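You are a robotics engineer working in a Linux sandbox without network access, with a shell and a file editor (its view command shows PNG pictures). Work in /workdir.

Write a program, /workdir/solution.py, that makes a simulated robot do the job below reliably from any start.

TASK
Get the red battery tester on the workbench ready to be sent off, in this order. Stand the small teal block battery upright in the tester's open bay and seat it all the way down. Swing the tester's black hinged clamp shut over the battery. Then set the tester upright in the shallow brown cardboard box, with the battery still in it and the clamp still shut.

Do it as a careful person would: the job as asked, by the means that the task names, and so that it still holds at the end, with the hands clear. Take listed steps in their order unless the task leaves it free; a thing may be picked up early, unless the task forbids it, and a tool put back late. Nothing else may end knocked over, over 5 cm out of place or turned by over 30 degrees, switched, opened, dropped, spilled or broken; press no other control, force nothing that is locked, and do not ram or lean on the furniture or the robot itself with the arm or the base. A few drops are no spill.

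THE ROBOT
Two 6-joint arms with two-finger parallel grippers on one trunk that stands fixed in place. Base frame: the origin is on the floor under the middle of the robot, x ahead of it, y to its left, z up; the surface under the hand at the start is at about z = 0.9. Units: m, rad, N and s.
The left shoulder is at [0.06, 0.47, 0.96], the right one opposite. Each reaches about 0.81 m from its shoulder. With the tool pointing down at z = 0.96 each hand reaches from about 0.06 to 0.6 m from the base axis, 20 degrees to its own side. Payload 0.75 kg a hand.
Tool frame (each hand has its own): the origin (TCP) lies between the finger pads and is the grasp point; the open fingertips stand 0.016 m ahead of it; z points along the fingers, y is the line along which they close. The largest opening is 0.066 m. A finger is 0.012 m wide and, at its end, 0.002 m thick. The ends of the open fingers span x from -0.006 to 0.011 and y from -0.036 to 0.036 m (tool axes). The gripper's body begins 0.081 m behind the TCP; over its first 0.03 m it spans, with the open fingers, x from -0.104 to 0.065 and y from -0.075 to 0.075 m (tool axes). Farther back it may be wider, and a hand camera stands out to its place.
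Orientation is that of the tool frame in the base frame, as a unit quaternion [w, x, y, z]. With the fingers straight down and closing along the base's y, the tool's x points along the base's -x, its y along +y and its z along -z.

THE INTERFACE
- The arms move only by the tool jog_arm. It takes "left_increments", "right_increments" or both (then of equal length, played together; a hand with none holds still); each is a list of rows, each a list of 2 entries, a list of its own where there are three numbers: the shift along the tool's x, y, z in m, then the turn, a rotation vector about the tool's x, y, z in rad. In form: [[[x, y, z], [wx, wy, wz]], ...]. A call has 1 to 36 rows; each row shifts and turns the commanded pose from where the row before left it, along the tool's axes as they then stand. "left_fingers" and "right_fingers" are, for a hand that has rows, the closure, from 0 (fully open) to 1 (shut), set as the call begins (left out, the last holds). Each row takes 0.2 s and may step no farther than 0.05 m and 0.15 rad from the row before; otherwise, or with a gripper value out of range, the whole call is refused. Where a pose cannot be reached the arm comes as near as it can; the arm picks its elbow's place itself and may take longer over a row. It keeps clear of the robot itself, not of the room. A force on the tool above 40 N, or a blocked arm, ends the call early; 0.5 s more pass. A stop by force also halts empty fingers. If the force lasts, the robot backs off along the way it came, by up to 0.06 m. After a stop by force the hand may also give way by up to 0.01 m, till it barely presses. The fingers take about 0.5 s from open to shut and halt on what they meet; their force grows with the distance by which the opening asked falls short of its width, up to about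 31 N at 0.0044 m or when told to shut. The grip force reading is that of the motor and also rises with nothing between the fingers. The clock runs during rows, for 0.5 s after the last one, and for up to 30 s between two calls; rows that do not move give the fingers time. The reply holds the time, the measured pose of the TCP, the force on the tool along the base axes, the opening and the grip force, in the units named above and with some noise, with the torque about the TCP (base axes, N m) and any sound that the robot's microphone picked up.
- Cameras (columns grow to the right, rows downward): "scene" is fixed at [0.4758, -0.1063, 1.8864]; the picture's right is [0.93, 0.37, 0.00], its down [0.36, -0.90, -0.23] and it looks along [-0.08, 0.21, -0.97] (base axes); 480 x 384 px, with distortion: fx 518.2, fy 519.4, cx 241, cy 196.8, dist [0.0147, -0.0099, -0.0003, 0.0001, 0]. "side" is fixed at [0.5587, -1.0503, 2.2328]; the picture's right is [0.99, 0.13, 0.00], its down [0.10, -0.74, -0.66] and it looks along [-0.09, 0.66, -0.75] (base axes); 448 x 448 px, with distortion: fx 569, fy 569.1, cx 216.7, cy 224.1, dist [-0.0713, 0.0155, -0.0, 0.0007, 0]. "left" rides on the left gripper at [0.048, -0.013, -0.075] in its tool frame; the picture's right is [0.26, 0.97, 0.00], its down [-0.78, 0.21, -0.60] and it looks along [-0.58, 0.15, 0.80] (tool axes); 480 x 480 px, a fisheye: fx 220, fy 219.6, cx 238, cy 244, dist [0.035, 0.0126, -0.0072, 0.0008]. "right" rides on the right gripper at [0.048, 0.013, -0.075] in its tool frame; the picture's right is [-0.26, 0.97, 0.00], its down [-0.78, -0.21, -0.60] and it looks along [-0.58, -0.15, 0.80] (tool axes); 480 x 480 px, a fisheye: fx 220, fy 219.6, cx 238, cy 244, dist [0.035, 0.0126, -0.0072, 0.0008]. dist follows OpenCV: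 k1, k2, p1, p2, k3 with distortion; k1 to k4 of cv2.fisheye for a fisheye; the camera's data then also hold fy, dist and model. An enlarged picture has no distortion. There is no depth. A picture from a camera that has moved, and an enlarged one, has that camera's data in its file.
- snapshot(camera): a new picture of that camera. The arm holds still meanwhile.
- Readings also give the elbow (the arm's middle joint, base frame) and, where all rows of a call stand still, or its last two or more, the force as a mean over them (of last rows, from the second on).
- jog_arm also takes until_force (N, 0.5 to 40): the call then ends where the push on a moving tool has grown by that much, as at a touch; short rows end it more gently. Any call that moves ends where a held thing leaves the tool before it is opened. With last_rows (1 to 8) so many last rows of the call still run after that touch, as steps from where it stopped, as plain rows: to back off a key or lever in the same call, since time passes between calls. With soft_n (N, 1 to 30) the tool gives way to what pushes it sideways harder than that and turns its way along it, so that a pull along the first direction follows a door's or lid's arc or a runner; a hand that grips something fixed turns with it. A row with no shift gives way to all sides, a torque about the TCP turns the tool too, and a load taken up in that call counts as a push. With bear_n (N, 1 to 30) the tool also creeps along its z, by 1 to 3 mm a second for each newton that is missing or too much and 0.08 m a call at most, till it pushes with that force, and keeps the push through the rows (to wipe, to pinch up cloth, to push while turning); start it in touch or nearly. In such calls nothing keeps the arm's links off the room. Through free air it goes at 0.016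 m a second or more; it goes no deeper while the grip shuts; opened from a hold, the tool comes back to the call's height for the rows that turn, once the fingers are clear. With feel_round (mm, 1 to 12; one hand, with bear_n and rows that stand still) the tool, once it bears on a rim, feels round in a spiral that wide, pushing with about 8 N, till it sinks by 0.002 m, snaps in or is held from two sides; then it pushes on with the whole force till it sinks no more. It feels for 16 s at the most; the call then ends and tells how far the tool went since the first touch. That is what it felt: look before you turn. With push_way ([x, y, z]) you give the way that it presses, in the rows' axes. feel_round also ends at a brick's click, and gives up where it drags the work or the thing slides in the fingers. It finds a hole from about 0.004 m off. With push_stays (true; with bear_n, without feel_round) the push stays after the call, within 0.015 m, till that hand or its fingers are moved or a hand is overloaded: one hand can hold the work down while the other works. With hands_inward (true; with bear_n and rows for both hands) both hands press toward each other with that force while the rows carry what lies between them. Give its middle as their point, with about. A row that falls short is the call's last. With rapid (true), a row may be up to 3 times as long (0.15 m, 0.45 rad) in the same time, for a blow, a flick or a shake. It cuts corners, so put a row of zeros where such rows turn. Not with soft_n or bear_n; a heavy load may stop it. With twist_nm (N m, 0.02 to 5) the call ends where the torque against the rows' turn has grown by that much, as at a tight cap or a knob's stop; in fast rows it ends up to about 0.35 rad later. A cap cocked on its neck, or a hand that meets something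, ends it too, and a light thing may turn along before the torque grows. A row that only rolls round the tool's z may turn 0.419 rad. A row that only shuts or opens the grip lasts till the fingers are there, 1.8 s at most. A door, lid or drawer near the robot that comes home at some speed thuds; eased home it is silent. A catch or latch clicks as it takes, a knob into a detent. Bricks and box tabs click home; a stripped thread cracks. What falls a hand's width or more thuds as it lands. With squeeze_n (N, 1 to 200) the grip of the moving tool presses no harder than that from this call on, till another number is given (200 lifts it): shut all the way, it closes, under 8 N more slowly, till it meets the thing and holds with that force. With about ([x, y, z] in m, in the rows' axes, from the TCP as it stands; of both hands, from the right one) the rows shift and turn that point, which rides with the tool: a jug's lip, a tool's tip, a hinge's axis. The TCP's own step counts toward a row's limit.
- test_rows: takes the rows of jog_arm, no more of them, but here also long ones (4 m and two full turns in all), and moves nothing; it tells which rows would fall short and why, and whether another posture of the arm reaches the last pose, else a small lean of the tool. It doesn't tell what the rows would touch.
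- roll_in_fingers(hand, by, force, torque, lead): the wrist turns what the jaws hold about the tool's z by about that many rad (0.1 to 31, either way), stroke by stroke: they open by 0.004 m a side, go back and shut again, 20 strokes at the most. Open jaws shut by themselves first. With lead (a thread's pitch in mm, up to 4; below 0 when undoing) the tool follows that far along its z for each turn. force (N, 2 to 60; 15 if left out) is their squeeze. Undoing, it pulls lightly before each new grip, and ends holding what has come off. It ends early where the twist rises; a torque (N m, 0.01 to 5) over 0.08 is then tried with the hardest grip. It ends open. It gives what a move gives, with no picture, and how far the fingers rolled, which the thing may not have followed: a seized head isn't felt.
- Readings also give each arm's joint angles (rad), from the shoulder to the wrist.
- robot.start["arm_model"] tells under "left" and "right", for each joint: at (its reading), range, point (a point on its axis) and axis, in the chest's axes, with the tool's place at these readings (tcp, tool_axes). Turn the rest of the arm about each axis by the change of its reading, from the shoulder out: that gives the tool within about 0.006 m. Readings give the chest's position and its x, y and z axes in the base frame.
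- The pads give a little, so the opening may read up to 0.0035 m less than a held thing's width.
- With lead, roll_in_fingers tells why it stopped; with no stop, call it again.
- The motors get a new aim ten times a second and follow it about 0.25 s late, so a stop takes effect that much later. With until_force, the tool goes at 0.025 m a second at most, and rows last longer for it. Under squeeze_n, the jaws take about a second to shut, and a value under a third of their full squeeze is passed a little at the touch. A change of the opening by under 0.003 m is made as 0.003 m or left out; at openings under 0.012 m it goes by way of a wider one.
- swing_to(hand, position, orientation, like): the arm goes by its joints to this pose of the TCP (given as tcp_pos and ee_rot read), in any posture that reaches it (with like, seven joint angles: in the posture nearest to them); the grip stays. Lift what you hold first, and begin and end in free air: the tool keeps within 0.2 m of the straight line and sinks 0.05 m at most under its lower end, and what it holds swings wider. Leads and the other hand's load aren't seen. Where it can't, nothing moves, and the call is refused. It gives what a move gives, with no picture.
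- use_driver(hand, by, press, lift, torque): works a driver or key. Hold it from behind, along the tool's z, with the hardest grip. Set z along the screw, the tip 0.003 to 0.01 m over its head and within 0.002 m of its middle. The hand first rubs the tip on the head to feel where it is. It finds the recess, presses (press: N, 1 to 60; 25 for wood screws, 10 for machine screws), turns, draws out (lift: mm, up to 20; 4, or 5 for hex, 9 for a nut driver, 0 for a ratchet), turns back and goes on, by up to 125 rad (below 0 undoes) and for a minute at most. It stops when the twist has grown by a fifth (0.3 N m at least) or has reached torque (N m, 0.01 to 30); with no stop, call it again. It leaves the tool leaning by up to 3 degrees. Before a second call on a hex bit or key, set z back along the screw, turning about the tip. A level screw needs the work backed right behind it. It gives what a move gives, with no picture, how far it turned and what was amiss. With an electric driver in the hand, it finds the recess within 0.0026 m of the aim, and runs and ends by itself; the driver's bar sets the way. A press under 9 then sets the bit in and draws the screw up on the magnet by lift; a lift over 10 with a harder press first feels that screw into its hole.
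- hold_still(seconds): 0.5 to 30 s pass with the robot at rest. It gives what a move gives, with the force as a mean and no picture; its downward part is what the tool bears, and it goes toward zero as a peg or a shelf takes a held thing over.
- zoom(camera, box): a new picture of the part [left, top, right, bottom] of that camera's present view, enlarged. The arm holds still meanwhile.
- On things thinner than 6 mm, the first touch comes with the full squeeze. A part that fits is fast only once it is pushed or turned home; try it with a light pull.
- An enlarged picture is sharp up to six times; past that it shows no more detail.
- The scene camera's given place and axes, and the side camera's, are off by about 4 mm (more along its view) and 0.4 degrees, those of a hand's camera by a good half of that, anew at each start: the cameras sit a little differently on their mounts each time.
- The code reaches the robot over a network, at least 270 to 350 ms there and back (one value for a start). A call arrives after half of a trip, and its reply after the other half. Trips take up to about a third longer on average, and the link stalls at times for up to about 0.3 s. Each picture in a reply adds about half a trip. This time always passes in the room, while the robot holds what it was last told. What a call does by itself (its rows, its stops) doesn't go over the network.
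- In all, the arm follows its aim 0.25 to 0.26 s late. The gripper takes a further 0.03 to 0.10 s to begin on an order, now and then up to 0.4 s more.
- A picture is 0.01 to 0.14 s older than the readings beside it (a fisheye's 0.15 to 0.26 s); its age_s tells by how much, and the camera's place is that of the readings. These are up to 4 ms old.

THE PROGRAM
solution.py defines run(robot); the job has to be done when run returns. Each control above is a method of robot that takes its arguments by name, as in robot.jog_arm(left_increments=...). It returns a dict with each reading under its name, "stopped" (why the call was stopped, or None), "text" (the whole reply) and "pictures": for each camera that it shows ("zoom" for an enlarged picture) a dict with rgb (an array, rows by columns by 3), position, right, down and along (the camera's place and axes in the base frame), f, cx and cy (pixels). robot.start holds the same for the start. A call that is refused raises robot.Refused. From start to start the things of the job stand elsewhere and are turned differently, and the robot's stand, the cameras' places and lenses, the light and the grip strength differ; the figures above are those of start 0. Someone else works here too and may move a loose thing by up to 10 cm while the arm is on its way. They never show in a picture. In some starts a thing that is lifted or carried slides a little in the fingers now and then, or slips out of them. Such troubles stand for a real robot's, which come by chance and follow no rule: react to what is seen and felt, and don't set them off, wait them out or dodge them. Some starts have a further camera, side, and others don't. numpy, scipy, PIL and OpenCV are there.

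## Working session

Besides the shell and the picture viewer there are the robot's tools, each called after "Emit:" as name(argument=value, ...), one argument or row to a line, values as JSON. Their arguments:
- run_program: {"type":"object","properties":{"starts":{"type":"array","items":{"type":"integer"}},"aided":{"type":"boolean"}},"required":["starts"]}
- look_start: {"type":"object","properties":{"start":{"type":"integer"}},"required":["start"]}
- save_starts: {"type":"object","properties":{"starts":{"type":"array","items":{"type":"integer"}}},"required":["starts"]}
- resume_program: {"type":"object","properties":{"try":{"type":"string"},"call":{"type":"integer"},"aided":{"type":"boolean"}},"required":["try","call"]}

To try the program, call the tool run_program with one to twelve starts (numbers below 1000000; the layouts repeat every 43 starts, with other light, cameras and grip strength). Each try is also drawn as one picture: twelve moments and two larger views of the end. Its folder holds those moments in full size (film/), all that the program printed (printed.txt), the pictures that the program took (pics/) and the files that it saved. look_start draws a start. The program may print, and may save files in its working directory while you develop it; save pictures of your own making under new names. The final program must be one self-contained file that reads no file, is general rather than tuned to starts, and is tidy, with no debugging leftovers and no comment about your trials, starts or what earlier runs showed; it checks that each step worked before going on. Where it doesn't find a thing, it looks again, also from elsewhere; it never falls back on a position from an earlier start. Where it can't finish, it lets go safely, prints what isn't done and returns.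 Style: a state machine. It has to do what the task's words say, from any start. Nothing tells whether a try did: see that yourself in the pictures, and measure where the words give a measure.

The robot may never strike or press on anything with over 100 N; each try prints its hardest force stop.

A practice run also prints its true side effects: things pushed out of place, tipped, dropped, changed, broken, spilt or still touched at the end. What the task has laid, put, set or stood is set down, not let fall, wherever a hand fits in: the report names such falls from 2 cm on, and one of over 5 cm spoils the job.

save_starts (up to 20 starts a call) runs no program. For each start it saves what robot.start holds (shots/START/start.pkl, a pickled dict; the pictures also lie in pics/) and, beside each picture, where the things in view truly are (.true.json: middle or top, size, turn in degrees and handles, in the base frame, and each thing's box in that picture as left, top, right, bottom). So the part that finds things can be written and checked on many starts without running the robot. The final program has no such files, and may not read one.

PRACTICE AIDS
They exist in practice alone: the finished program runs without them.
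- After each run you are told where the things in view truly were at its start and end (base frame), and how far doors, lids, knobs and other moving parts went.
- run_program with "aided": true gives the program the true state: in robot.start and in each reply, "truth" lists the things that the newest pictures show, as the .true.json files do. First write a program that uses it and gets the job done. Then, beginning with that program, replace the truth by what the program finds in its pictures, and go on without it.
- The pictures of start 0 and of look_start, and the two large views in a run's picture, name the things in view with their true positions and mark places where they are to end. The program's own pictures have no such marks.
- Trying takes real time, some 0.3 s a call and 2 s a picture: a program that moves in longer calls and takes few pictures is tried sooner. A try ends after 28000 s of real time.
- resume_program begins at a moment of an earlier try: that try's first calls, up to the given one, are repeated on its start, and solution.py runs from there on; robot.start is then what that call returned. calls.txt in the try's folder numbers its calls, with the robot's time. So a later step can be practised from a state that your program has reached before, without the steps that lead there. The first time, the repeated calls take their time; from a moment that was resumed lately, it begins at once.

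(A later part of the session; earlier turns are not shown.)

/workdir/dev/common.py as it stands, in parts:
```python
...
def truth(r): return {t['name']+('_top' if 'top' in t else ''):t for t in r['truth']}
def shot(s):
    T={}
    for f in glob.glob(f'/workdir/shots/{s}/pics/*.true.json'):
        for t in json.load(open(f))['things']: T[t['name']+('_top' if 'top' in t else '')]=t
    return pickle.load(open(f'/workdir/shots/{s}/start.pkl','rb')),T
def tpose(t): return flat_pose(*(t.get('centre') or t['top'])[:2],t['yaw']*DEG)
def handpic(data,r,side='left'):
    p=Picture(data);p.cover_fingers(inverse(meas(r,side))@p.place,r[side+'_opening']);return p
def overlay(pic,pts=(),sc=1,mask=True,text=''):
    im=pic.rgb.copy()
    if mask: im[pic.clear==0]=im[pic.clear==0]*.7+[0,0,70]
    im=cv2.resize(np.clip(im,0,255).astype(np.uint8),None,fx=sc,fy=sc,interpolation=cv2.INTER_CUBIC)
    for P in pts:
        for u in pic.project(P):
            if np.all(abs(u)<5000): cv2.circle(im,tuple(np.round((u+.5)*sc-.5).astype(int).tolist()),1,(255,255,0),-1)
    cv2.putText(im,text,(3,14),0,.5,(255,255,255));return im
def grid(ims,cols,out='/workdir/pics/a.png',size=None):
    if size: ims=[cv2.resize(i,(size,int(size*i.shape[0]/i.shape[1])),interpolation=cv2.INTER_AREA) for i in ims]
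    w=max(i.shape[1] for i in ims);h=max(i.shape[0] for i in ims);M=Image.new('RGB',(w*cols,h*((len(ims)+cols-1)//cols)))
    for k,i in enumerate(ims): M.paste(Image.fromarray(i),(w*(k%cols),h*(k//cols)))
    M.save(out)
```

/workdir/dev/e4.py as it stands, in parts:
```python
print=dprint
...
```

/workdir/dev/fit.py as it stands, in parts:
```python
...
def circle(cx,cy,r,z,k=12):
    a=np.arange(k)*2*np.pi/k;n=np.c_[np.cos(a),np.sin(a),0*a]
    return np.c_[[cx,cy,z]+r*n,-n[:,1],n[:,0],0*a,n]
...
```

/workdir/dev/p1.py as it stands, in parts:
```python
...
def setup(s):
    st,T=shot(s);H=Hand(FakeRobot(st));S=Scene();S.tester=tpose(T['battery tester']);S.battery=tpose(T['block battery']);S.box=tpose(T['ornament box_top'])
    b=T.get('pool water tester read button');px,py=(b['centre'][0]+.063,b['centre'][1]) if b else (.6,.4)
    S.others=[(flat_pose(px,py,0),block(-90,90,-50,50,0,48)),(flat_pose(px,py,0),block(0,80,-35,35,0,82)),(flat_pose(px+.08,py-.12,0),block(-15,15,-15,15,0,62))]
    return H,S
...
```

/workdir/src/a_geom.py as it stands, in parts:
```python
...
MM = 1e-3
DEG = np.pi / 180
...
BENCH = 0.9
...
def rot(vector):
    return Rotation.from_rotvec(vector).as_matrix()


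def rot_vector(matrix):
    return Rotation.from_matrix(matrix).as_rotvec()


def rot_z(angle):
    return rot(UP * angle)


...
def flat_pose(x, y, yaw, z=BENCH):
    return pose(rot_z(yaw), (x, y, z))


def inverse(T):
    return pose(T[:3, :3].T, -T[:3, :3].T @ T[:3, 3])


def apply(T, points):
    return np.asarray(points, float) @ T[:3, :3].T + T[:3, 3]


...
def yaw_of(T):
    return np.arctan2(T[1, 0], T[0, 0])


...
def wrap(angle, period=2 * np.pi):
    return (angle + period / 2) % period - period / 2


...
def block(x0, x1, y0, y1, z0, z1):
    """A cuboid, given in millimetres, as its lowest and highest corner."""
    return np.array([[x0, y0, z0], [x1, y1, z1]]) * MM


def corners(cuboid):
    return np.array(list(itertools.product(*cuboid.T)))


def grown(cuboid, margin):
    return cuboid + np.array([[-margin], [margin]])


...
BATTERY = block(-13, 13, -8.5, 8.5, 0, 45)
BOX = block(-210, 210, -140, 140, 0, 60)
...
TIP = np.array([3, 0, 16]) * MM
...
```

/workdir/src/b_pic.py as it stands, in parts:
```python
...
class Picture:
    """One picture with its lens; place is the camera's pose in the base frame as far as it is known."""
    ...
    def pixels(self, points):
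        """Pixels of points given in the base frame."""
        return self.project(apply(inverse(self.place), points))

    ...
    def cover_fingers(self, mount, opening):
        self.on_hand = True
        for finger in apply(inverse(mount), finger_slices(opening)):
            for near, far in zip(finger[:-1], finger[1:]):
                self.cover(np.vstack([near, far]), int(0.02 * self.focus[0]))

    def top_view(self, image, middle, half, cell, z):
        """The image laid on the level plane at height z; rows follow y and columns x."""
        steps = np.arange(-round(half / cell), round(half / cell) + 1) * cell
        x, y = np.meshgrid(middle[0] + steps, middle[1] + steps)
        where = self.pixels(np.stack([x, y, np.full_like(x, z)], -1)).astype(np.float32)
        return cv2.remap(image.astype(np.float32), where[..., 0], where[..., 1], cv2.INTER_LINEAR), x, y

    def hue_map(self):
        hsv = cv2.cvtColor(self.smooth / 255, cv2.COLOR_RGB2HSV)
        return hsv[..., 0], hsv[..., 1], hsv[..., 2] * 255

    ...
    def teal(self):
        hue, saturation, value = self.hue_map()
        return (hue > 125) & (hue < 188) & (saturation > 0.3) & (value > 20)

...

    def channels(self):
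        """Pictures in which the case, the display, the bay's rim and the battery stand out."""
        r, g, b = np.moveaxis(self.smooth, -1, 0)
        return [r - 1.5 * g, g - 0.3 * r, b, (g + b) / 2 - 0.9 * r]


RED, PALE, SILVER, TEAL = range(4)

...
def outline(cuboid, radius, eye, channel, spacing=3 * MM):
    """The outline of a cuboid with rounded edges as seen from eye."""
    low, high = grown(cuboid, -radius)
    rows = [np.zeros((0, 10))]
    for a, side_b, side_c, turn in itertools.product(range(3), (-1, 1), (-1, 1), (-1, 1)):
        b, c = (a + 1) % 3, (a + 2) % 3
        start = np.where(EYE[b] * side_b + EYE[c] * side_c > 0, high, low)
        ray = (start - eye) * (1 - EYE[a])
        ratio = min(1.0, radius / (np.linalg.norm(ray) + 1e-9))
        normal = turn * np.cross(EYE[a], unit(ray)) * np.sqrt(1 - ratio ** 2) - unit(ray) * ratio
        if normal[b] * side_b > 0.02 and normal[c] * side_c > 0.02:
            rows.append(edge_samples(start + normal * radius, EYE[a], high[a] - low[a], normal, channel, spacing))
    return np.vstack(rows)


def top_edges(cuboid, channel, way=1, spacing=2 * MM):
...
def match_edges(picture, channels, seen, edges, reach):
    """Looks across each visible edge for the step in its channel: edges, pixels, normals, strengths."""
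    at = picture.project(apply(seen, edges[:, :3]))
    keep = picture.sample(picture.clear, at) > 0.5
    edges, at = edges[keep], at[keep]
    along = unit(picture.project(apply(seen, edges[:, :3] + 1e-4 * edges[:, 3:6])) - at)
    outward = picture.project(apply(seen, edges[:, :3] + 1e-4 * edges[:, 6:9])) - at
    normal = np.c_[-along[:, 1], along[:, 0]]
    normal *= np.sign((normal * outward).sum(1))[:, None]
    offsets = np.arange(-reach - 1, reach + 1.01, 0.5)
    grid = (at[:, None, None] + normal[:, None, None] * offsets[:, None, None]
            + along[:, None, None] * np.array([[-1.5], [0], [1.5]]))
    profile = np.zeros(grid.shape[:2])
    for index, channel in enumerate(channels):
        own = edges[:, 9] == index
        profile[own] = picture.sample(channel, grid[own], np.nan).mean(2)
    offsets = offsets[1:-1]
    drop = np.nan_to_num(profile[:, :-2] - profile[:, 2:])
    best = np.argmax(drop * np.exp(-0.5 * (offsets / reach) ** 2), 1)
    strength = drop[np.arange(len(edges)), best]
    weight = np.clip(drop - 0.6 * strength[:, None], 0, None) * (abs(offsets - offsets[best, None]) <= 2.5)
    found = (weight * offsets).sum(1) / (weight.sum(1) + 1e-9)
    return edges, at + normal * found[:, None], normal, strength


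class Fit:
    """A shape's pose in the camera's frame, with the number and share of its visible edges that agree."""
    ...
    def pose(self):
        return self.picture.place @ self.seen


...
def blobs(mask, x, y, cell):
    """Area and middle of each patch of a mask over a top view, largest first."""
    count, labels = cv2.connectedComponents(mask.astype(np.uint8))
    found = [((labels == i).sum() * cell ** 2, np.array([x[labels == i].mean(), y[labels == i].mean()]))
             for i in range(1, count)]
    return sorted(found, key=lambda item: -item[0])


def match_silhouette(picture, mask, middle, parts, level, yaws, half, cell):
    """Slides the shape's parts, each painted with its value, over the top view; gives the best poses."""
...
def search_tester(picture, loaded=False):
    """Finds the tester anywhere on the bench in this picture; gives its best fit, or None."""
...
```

View /workdir/pics/a.png

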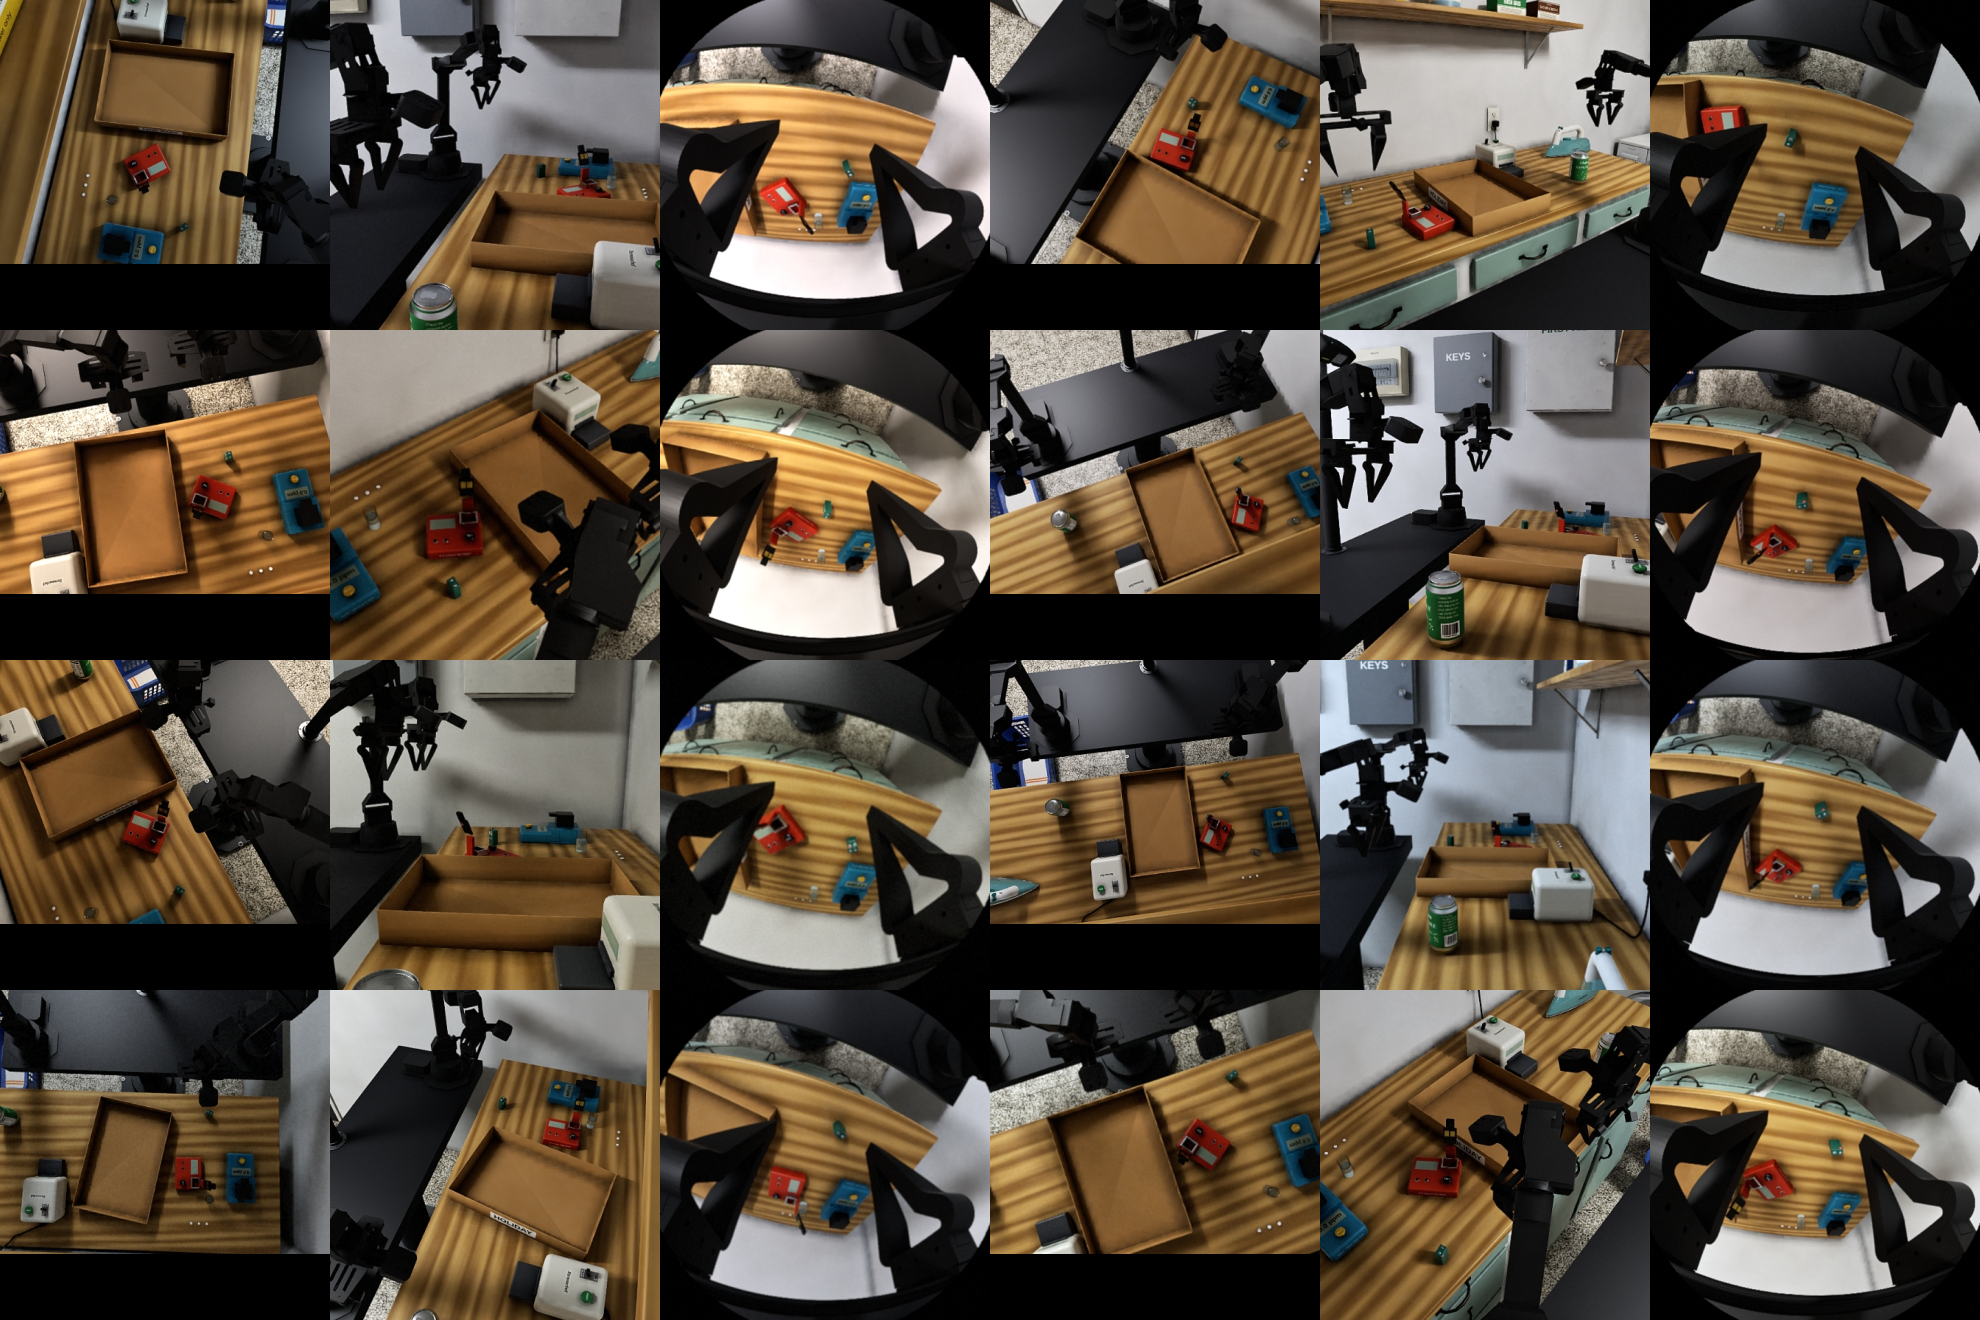

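```bash
cd /workdir; python3 - <<'EOF'
p='src/b_pic.py';s=open(p).read()
s=s.replace('''        """Pictures in which the case, the display, the bay's rim and the battery stand out."""
        r, g, b = np.moveaxis(self.smooth, -1, 0)
        return [r - 1.5 * g, g - 0.3 * r, b, (g + b) / 2 - 0.9 * r]


RED, PALE, SILVER, TEAL = range(4)''','''        """Pictures in which the case, the display, the bay's rim, the battery and the box's rim stand out."""
        r, g, b = np.moveaxis(self.smooth, -1, 0)
        return [r - 1.5 * g, g - 0.3 * r, b, g - r - 0.8 * np.maximum(b - g, 0), 40 * np.log(r + g + 20)]


RED, PALE, SILVER, TEAL, BRIGHT = range(5)''')
s=s.replace('''    drop = np.nan_to_num(profile[:, :-2] - profile[:, 2:])
''','''    drop = np.nan_to_num(profile[:, :-2] - profile[:, 2:])
    drop = np.where(edges[:, 9:] == BRIGHT, abs(drop), drop)
''')
s+='''

BATTERY_RESTS = [np.eye(4), pose(rot([np.pi / 2, 0, 0]), (0, BATTERY[1, 2] / 2, BATTERY[1, 1])),
                 pose(rot([0, np.pi / 2, 0]), (-BATTERY[1, 2] / 2, 0, BATTERY[1, 0]))]


def battery_edges(eye):
    return outline(BATTERY, 1.5 * MM, eye, TEAL, 1.5 * MM)


def pixels_per_mm(picture, point):
    return picture.focus[0] / np.linalg.norm(point - picture.place[:3, 3]) * MM


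def fit_battery(picture, guess, spread=None, edges_from=battery_edges, reach=5):
    reaches = np.clip(np.array([1, 0.7, 0.4, 0.25, 0.15, 0.1]) * reach * pixels_per_mm(picture, guess[:3, 3]), 3, 28)
    if spread is None:
        spread = np.array([15 * MM, 15 * MM, 3 * MM, 1.5 * DEG, 1.5 * DEG, 10 * DEG])
    return Fit(picture, inverse(picture.place) @ guess, edges_from, spread, reaches, BATTERY.mean(0))


def teal_patches(picture, level=24 * MM):
    """The middles of the teal patches on the bench that have about the battery's size."""
    view, x, y = picture.top_view(picture.teal() * picture.clear, (0.55, 0.15), 0.5, 2 * MM, BENCH + level)
    mask = cv2.morphologyEx((view > 0.5).astype(np.uint8), cv2.MORPH_CLOSE, np.ones((7, 7)))
    mask = cv2.morphologyEx(mask, cv2.MORPH_OPEN, np.ones((4, 4)))
    return [middle for area, middle in blobs(mask, x, y, 2 * MM)
            if 1.5e-4 < area < 40e-4 and 0.28 < middle[0] < 0.85 and -0.25 < middle[1] < 0.6]
'''
open(p,'w').write(s)
EOF
cat > dev/t2.py <<'EOF'
from common import *
for c in('scene','left','side'):
    out=[]
    for s in range(43):
        st,T=shot(s);B=tpose(T['block battery'])
        p=Picture(st['pictures'][c]) if c!='left' else handpic(st['pictures'][c],st)
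        ms=teal_patches(p)
        out.append(f"{s}:"+','.join(f"{np.linalg.norm(m-B[:2,3])*1e3:.0f}" for m in ms))
    print(c,' '.join(out))
ims=[]
for s in (3,14,21):
    for l in pickle.load(open(f'../runs/009_start{s}/log.pkl','rb')):
        if not l['tag'].startswith('bat'):continue
        p=Picture(l['pic']);p.place=l['place'];p.cover_fingers(l['mount'],l['opening'])
        t=truth(l)['block battery'];B=tpose(t);B[2,3]=t['centre'][2]-.024
        t0=time.time();F=fit_battery(p,B,reach=8);P=F.pose;G=inverse(P)@l['pose']
        print(s,l['tag'],round(F.share,2),F.count,(P[:3,3]-B[:3,3])*1e3,rot_vector(B[:3,:3].T@P[:3,:3])/DEG,'tip',apply(G,TIP)*1e3,round(time.time()-t0,2))
        ims.append(overlay(p,[apply(F.seen,battery_edges(inverse(F.seen)[:3,3])[:,:3])]))
grid(ims,6,size=320)
EOF
cd dev; python3 t2.py
```

```text
scene 0:289,7 1:16 2:10 3:3,310 4:5 5:2 6: 7:19 8:4 9:233,13 10:65,128,94 11:7 12:10 13:8 14:5,254 15:8 16:11 17: 18:7,202 19: 20:7 21:4 22:168 23:5,176 24:11,240 25:4 26:9 27:9,114 28:9 29:5 30:11 31:8 32:15 33:2 34:306,342,14 35:7 36:5 37:6 38:1 39: 40:167,135,201 41:141,141,106 42:0
left 0:10 1:11 2:19 3:16 4:35 5:14 6:17 7:13 8:6 9:20 10:8,23,137 11:15 12:13 13:3 14:11 15:34 16:25,14 17:11 18:33 19:10 20:27,52 21:31 22:9 23:38 24:35 25:2 26:2 27:2 28:24 29:1 30:24 31:5 32:5 33:7 34: 35:8 36: 37:32 38:30 39:11 40:31 41:191,11,177 42:
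side 0:6 1:16 2:38,484 3: 4: 5:9 6:13 7:13,619 8:15 9:12,225 10:5,104 11:494,10 12:461,51 13:4,39 14:42 15:19,505,45 16:26,473 17: 18:25 19:14,519 20:14 21:8 22:4 23:4 24:25,399,254 25:29,529 26:15,38 27:13,554 28:425,53 29:13 30:33 31:433,49 32:526,47,4 33:6 34:6 35:4 36:31,227,221 37:16,693 38:11 39:13,135 40:265 41:240,164,32,119,158,85,86,142,111,217 42:8
3 bat far 1.0 102 [-1.1934 -6.8589 -2.0555] [-0.0902  0.0013 -2.3577] tip [ 30.5755  -1.9121 149.428 ] 0.02
3 bat 80 1.0 66 [-2.9513 -6.3229 -2.253 ] [-0.0035 -0.7944 -3.51  ] tip [  4.2559  19.8899 106.5681] 0.02
3 bat 40 1.0 66 [-2.0224 -5.1311 -2.52  ] [ 0.3845 -0.7438 -3.305 ] tip [ 3.3823  9.9781 64.9971] 0.02
3 bat 0 1.0 66 [-1.9567 -4.7427 -2.1871] [ 0.8687 -0.5595 -3.3029] tip [ 2.5307 -5.0716 28.3395] 0.02
3 bat grip 1.0 47 [-1.7398 -5.0228 -1.8943] [ 0.1461 -0.8111 -2.9654] tip [ 2.0153 -6.4091 26.8918] 0.02
3 bat held 1.0 48 [-2.6398 -4.4001 -2.4967] [ 0.7487 -2.7262 -3.3054] tip [ 1.9471 -6.3121 27.0345] 0.02
14 bat far 0.91 93 [ 3.7775 -2.8575 -2.8565] [ 0.4384  0.0981 -0.1376] tip [-21.4402 -23.7155 151.2215] 0.02
14 bat 80 1.0 66 [-1.8133 -2.4957 -2.3472] [ 0.3619 -0.3412 -0.3965] tip [ -1.1594 -22.7901 100.4996] 0.02
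14 bat 40 0.97 99 [-1.9289 -2.0404 -2.4659] [-0.0262 -0.3094 -0.3857] tip [ -1.6314 -10.9654  66.5961] 0.02
14 bat 0 0.98 65 [-1.2536 -1.3844 -1.6042] [-0.2454 -0.3803 -0.6325] tip [-0.3295  2.7382 28.8534] 0.02
14 bat grip 0.98 44 [-1.0836 -1.7743 -1.3953] [ 0.5306 -0.7448 -0.1359] tip [ 1.7384  2.8426 26.7001] 0.02
14 bat held 0.98 44 [-1.5066 -1.7508 -1.7016] [-0.0683  0.6943  0.1582] tip [ 1.5354  3.462  26.2246] 0.02
21 bat far 0.82 84 [ 1.2865  3.7736 -0.4109] [-0.137   0.7589  2.3482] tip [-25.2707 -20.3525 154.2334] 0.02
21 bat 80 1.0 66 [ 2.0843  8.7642 -1.9635] [0.515  0.2458 2.8975] tip [  4.1831 -32.5392 109.5674] 0.02
21 bat 40 1.0 66 [ 1.4959  8.5015 -2.551 ] [0.3111 0.2183 3.6032] tip [  5.4009 -19.0135  67.0753] 0.02
21 bat 0 0.97 64 [ 1.4322  7.7157 -1.5694] [-0.0598  0.0858  3.6372] tip [ 5.0097 -4.5532 26.1644] 0.02
21 bat grip 0.95 41 [ 1.4589  7.2434 -1.2096] [0.2971 0.143  3.1321] tip [-0.4044 -3.5108 26.1225] 0.02
21 bat held 0.93 50 [ 1.9677  6.4467 -2.2199] [0.1571 0.2114 1.796 ] tip [-0.4788 -3.4493 26.1217] 0.02
```

View /workdir/pics/a.png

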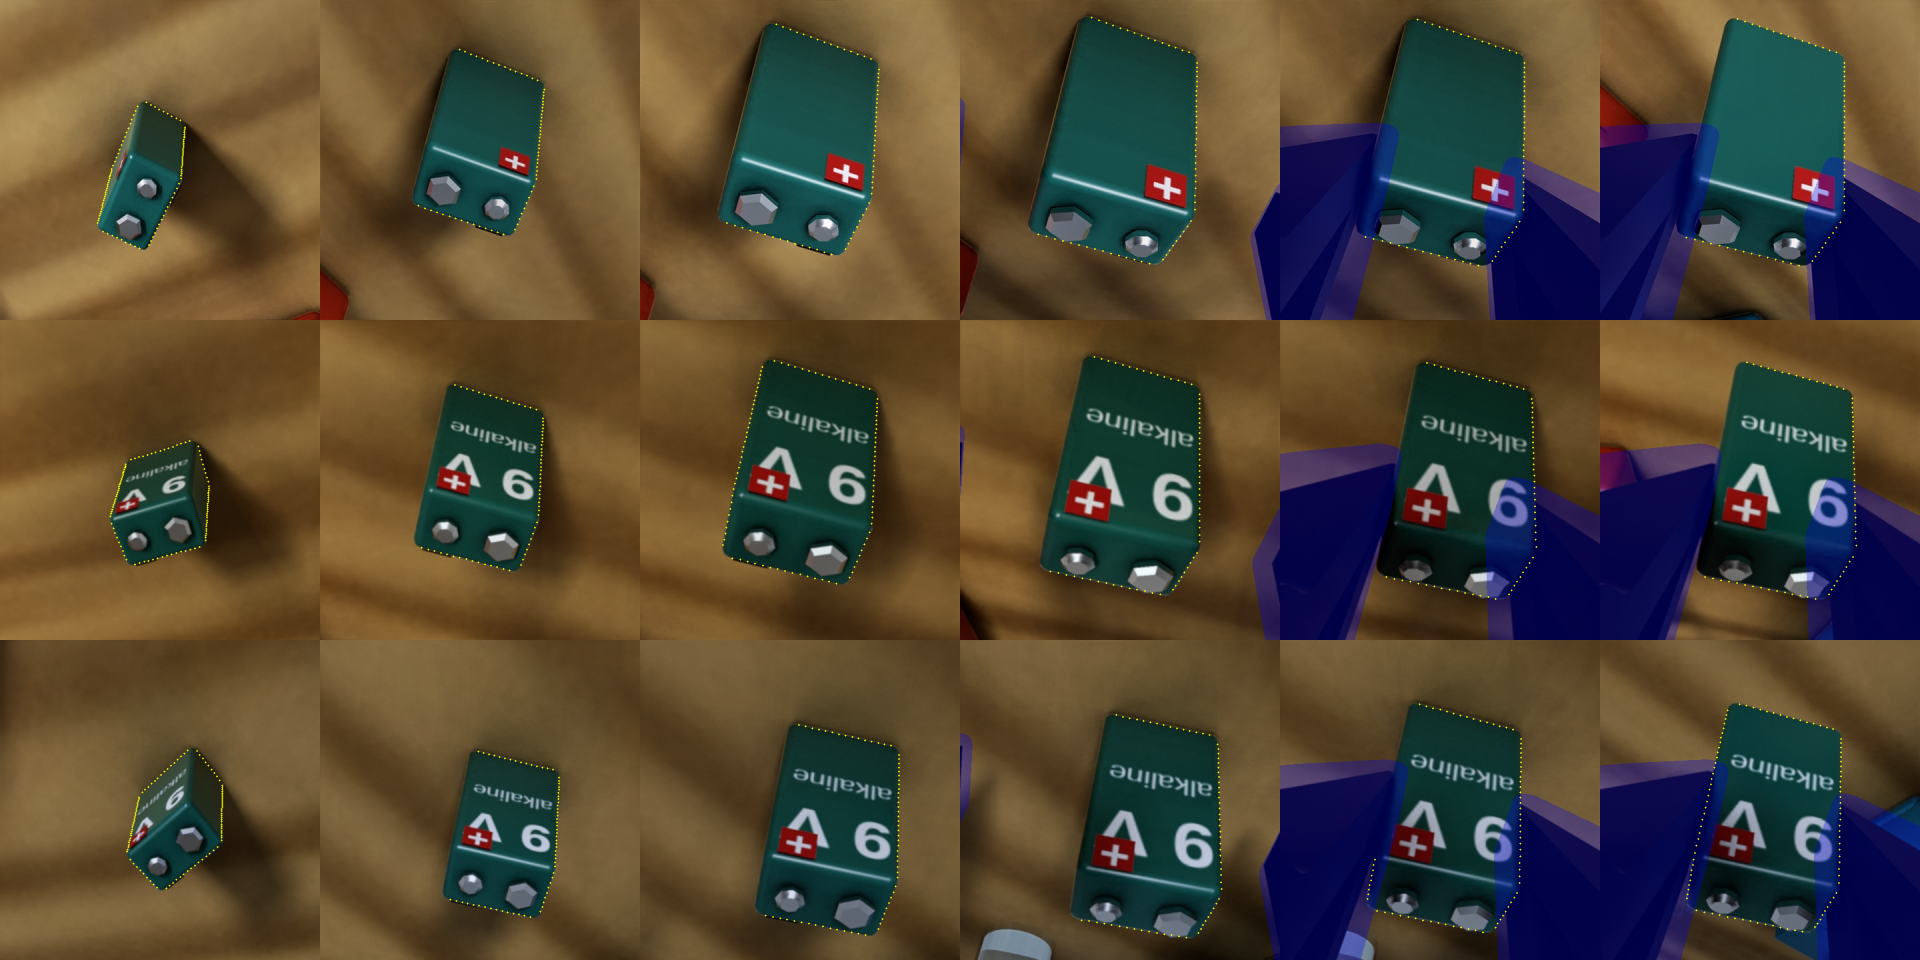

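```bash
cd /workdir; sed -i 's/if normal\[b\] \* side_b > 0.02 and normal\[c\] \* side_c > 0.02:/if normal[b] * side_b > 0 and normal[c] * side_c > 0:/' src/b_pic.py
cat > dev/t3.py <<'EOF'
from common import *
im=np.full((600,1800,3),255,np.uint8)
rng=np.random.default_rng(0)
def hullmask(p,P):
    m=np.zeros(p.rgb.shape[:2],np.uint8);cv2.fillConvexPoly(m,cv2.convexHull(np.round(p.pixels(P)).astype(np.int32)),1);return m>0
for k,c in enumerate(('scene','side','left')):
    for s in range(43):
        st,T=shot(s);B=tpose(T['block battery'])
        p=Picture(st['pictures'][c]) if c!='left' else handpic(st['pictures'][c],st)
        L=np.log(p.smooth+6);f=np.stack([L[...,1]-L[...,0],L[...,2]-L[...,1]],-1)
        wood=hullmask(p,corners(block(350,750,-100,450,899,900)))&(p.clear>0)&(p.smooth[...,0]>50)
        w=np.median(f[wood],0)
        if k==0 and s%4==0:print(s,w,np.median(p.smooth[wood],0))
        f=f-w*float(sys.argv[1])
        b=T.get('pool water tester read button')
        regs=[(wood,(200,150,0),60),(hullmask(p,apply(B,corners(grown(BATTERY,.004)))),(0,160,0),150)]
        if b: regs.append((hullmask(p,corners(block(-30,100,-50,50,0,45))+[*b['centre'][:2],.9]),(0,0,255),150))
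        for m,col,n in regs:
            v=f[m&(p.clear>0)]
            if len(v)==0:continue
            for q in v[rng.integers(len(v),size=n)]:
                x,y=int(k*600+150+q[0]*150),int(400-q[1]*200)
                if 0<=y<600 and k*600<=x<k*600+600:im[y,x]=col
    for g in np.arange(-1,3,.5):
        cv2.line(im,(int(k*600+150+g*150),0),(int(k*600+150+g*150),600),(200,200,200));cv2.putText(im,str(g),(int(k*600+150+g*150),595),0,.4,(0,0,0))
        cv2.line(im,(k*600,int(400-g*200)),(k*600+600,int(400-g*200)),(200,200,200));cv2.putText(im,str(g),(k*600,int(400-g*200)),0,.4,(0,0,0))
Image.fromarray(im).save('../pics/a.png')
EOF
cd dev; python3 t3.py 0
```

```text
0 [-0.2298 -0.5069] [107.0164  83.2334  47.534 ]
4 [-0.3102 -0.5828] [111.7705  79.6288  41.8733]
8 [-0.3188 -0.6094] [92.7403 64.9165 32.2469]
12 [-0.3362 -0.5497] [128.9024  89.7065  49.1032]
16 [-0.3568 -0.5968] [120.0214  80.7859  41.723 ]
20 [-0.3761 -0.6962] [106.0198  69.7801  31.7613]
24 [-0.3012 -0.6118] [125.4271  90.8345  46.4766]
28 [-0.3144 -0.5484] [134.9368  94.7078  51.7521]
32 [-0.3417 -0.5692] [134.3436  92.625   49.656 ]
36 [-0.3786 -0.6271] [138.5038  91.7911  46.2979]
40 [-0.3927 -0.6922] [139.0706  91.7096  43.0746]
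```

View /workdir/pics/a.png

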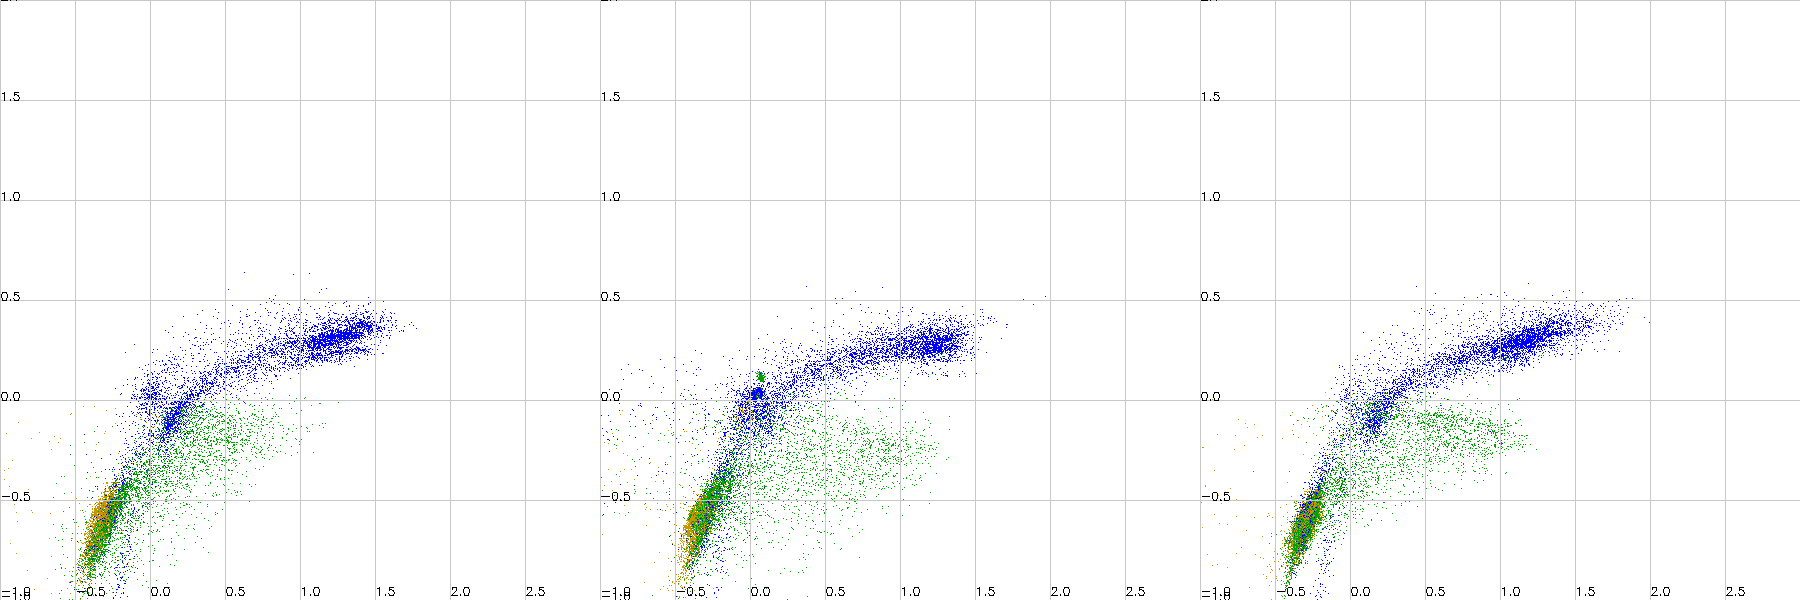

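```bash
cd /workdir; python3 - <<'EOF'
p='src/b_pic.py';s=open(p).read()
a=s.index('    def hue_map(self):');b=s.index('    def channels(self):')
s=s[:a]+'''    def chroma(self):
        """Green against red and blue against green; neither changes much with the light."""
        r, g, b = np.moveaxis(np.log(self.smooth + 6), -1, 0)
        return g - r, b - g

    def red(self):
        green, blue = self.chroma()
        return (green < -0.7) & (blue > 0.45 * green - 0.1)

    def teal(self):
        green, blue = self.chroma()
        return (green > 0.15) & (blue < np.minimum(0.06, 0.6 * green - 0.24))

    def brown(self):
        green, blue = self.chroma()
        return (green > -0.62) & (green < -0.1) & (blue < -0.27)

'''+s[b:]
a=s.index('def teal_patches')
s=s[:a]+'''def battery_spots(pictures):
    """The places on the bench that look most like the battery, the likeliest first."""
    score, cell = 0.0, 3 * MM
    for picture in pictures:
        view, x, y = picture.top_view(picture.teal() * picture.clear, WORK_MIDDLE, 0.45, cell, BENCH + 24 * MM)
        score = score + np.clip(cv2.GaussianBlur(view, (0, 0), 4) - 2 * cv2.GaussianBlur(view, (0, 0), 14), 0, 0.3)
    score = cv2.GaussianBlur(score, (0, 0), 3) * on_bench(x, y)
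    peaks = (score == cv2.dilate(score, np.ones((17, 17)))) & (score > 0.02)
    return np.c_[x[peaks], y[peaks]][np.argsort(-score[peaks])]


def on_bench(x, y):
    return (x > 0.28) & (x < 0.83) & (y < 0.6)


def search_battery(picture, middle):
    """Finds the battery near this place in a close picture, standing or lying; gives its best fit."""
    mask = cv2.morphologyEx(picture.teal().astype(np.uint8), cv2.MORPH_CLOSE, np.ones((25, 25)))
    fits = []
    for rest in BATTERY_RESTS:
        parts = [(apply(rest, corners(grown(BATTERY, 5 * MM))), -0.5), (apply(rest, corners(BATTERY)), 1.0)]
        guesses = match_silhouette(picture, mask, middle, parts, 15 * MM, np.arange(0, 180, 7.5) * DEG, 0.07, MM)
        other = next(T for T in guesses if abs(wrap(yaw_of(T) - yaw_of(guesses[0]), np.pi)) > 30 * DEG)
        fits += [fit_battery(picture, T @ rest) for T in (guesses[0], other)]
    return max(fits, key=lambda fit: fit.share * min(fit.count, 30))


def box_edges(eye):
    return top_edges(BOX - [[-1.5 * MM, -1.5 * MM, 0], [1.5 * MM, 1.5 * MM, 0]], BRIGHT, spacing=8 * MM)


def search_box(pictures, middle=(0.55, -0.05), half=0.52, yaws=np.arange(0, 180, 1.5) * DEG):
    """Finds the box by its rim, a sharp rectangle with plain brown inside; gives its pose and how clear it is."""
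    cell, layers = 3 * MM, []
    for picture in pictures:
        bright, x, y = picture.top_view(picture.channels()[BRIGHT], middle, half, cell, BENCH + BOX[1, 2])
        brown = picture.top_view(picture.brown() * picture.clear, middle, half, cell, BENCH + BOX[1, 2])[0]
        known = picture.top_view(picture.clear, middle, half, cell, BENCH + BOX[1, 2])[0]
        layers.append((bright - cv2.GaussianBlur(bright, (0, 0), 2.0), brown, cv2.erode(known, np.ones((9, 9)))))
    size, (long, short) = len(x), np.round(BOX[1, :2] / cell - 0.5).astype(int)
    best, found = -np.inf, None
    for yaw in yaws:
        turn = cv2.getRotationMatrix2D((size // 2, size // 2), yaw / DEG, 1)
        score = 0.0
        for layer in layers:
            fine, brown, known = (cv2.warpAffine(image, turn, (size, size)) for image in layer)
            sides = []
            for axis, length, offset in ((0, long, short), (1, short, long)):
                line, run = ((9, 1), (2 * length, 1)) if axis == 0 else ((1, 9), (1, 2 * length))
                step = cv2.Sobel(cv2.blur(fine, line), -1, axis, 1 - axis, ksize=1)
                sharp = cv2.blur(np.minimum(abs(step) / 5, 1) * known * cv2.dilate(brown, np.ones((5, 5))), run)
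                sharp = cv2.blur(sharp, (1, 3) if axis == 0 else (3, 1))
                sides += [np.roll(sharp, way * offset, axis) for way in (-1, 1)]
            inside = (2 * long - 24, 2 * short - 24)
            rough = cv2.blur(np.maximum(np.minimum(abs(fine) / 2, 1), 1 - brown) * known, inside)
            score = score + np.mean(sides, 0) - rough
        score[:short], score[-short:], score[:, :long], score[:, -long:] = (-np.inf,) * 4
        if score.max() > best:
            row, column = np.subtract(np.unravel_index(score.argmax(), score.shape), size // 2)
            best, found = score.max(), flat_pose(*(middle + rot_z(yaw)[:2, :2] @ [column * cell, row * cell]), yaw)
    return found, best / len(pictures)
'''
s=s.replace("RED, PALE, SILVER, TEAL, BRIGHT = range(5)","RED, PALE, SILVER, TEAL, BRIGHT = range(5)\nWORK_MIDDLE = (0.55, 0.17)")
open(p,'w').write(s)
EOF
cat > dev/t4.py <<'EOF'
from common import *
o1=[];o2=[];o3=[]
for s in range(43):
    st,T=shot(s);B=tpose(T['block battery']);X=tpose(T['ornament box_top'])
    P=[Picture(st['pictures']['scene']),handpic(st['pictures']['left'],st),Picture(st['pictures']['side'])]
    o1.append(f"{s}:"+'|'.join(','.join(f"{np.linalg.norm(m-B[:2,3])*1e3:.0f}" for m in battery_spots(Q)[:3]) for Q in (P[:1],P[:2])))
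    t0=time.time();F,sc=search_box(P[:1]);t1=time.time()-t0
    o2.append(f"{s}:{(F[0,3]-X[0,3])*1e3:.0f},{(F[1,3]-X[1,3])*1e3:.0f},{wrap(yaw_of(F)-yaw_of(X),np.pi)/DEG:.1f}({sc:.2f})")
    F=search_tester(P[0]);X=tpose(T['battery tester']);sh=F.share;F=F.pose
    o3.append(f"{s}:{(F[0,3]-X[0,3])*1e3:.0f},{(F[1,3]-X[1,3])*1e3:.0f},{wrap(yaw_of(F)-yaw_of(X))/DEG:.1f}({sh:.2f})")
print(' '.join(o1));print(' '.join(o2),t1);print(' '.join(o3))
EOF
cd dev; python3 t4.py
```

```text
0:9,257,295|7,257,295 1:18,99|16,99 2:9|14,211,168 3:4,300|9,300 4:5,109,91|13,163,109 5:3,208|4,254,211 6:5,183|11,238,183 7:15,251|7,245 8:2,308|4,294 9:9,224|9,224,183 10:3,79|6,79,140 11:9,214|4,242 12:9,253|6,302,253 13:6|1,275 14:8,236|7,265,236 15:2,128,131|17,146,131 16:7,181|4,181 17:6,163|2,184 18:5|1,141 19:3,254,227|5,258,227 20:7|29,229,206 21:5,144|20,144 22:9,174|8,159,174 23:9,136,159|10,115,159 24:8,246,114|21,293,246 25:8,312,269|5,310,269 26:5,197|4,197 27:5,111|3,111 28:8|13,297,281 29:4|3,191 30:8|9,160 31:5,304|3,280,364 32:9,320|4,305,320 33:1,249,217|3,249,217 34:9,301,294|9,273,301 35:12,268|11,261 36:5,131|5,191,131 37:7,152|23,162 38:3,260,237|22,246,431 39:4,86|8,103,286 40:6,167,288|26,223,269 41:5,155|7,151,206 42:5|11
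0:-5,0,-1.5(0.42) 1:-10,14,0.0(0.72) 2:-6,7,1.5(0.43) 3:11,12,0.0(0.76) 4:-4,17,0.0(0.79) 5:2,-1,0.0(0.48) 6:2,2,0.0(0.75) 7:14,8,0.0(0.76) 8:5,2,0.0(0.65) 9:7,1,0.0(0.69) 10:-6,4,0.5(0.60) 11:2,-4,0.0(0.72) 12:-6,3,0.0(0.80) 13:-27,7,-0.5(0.53) 14:-4,4,1.0(0.59) 15:8,8,0.0(0.72) 16:12,7,1.5(0.77) 17:11,17,0.0(0.73) 18:-136,-64,90.0(0.13) 19:1,7,1.5(0.71) 20:-6,-5,-1.5(0.58) 21:-7,8,0.0(0.69) 22:-6,10,1.5(0.42) 23:-1,-1,3.0(0.49) 24:7,9,0.5(0.56) 25:0,-6,0.0(0.78) 26:3,4,-1.5(0.50) 27:14,0,0.0(0.79) 28:13,-1,0.0(0.84) 29:-1,19,0.0(0.63) 30:1,18,1.5(0.38) 31:-3,6,0.0(0.81) 32:2,9,0.0(0.76) 33:8,-5,-1.0(0.63) 34:8,8,-1.0(0.69) 35:-3,-5,1.5(0.55) 36:1,20,1.5(0.57) 37:-1,-7,0.0(0.74) 38:0,4,0.0(0.55) 39:5,15,0.0(0.66) 40:-1,-5,0.5(0.71) 41:3,5,0.0(0.65) 42:-3,4,1.5(0.56) 0.34725475311279297
0:-8,-2,-0.7(0.96) 1:-11,-10,1.0(0.95) 2:-6,1,-0.5(0.88) 3:-0,0,-0.5(0.97) 4:-5,5,0.6(0.98) 5:-1,-1,-0.2(0.85) 6:-2,-2,1.0(0.82) 7:11,4,0.1(0.94) 8:1,1,0.0(0.94) 9:6,3,0.2(0.97) 10:-2,1,0.2(0.92) 11:3,-7,-0.5(0.96) 12:-9,1,0.6(0.90) 13:4,2,-0.5(0.96) 14:-6,-2,-0.4(0.93) 15:2,5,-0.7(0.89) 16:6,-1,0.2(0.90) 17:4,-3,-0.1(0.93) 18:10,6,-0.3(0.86) 19:-3,2,0.1(0.94) 20:-2,-7,-0.1(0.94) 21:-6,0,-0.3(0.97) 22:-6,2,0.3(0.98) 23:-1,-8,1.1(0.84) 24:6,6,0.2(0.96) 25:-2,-9,0.2(1.00) 26:3,0,0.3(0.96) 27:4,0,0.4(0.99) 28:8,-2,-0.5(0.94) 29:0,-4,0.2(0.94) 30:-2,7,0.6(0.86) 31:-1,4,0.2(0.90) 32:-4,6,0.2(0.87) 33:2,-2,0.4(0.92) 34:5,5,0.2(0.89) 35:-5,-10,0.1(0.96) 36:-5,3,0.5(0.99) 37:-3,-9,-1.0(0.95) 38:1,-4,0.2(0.98) 39:-0,-5,-0.3(0.96) 40:-5,-4,0.4(0.95) 41:1,2,-0.1(0.92) 42:-3,-4,0.6(0.94)
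```

```bash
cd /workdir/dev; cat > v7.py <<'EOF'
from common import *
ims=[]
for s in map(int,sys.argv[1:]):
    st,T=shot(s);p=Picture(st['pictures']['scene']);X=tpose(T['ornament box_top']);F,sc=search_box([p])
    v=np.stack([p.top_view(p.rgb[...,k],X[:2,3],.28,.001,.96)[0] for k in range(3)],-1);im=np.clip(v*1.5,0,255).astype(np.uint8)
    for q in apply(F,box_edges(0)[:,:3]):cv2.circle(im,tuple(np.round((q[:2]-X[:2,3])*1e3+280).astype(int).tolist()),1,(0,255,255),-1)
    ims.append(im)
grid(ims,3)
EOF
python3 v7.py 18 13 17 30 36 1
```

```text
(no output)
```

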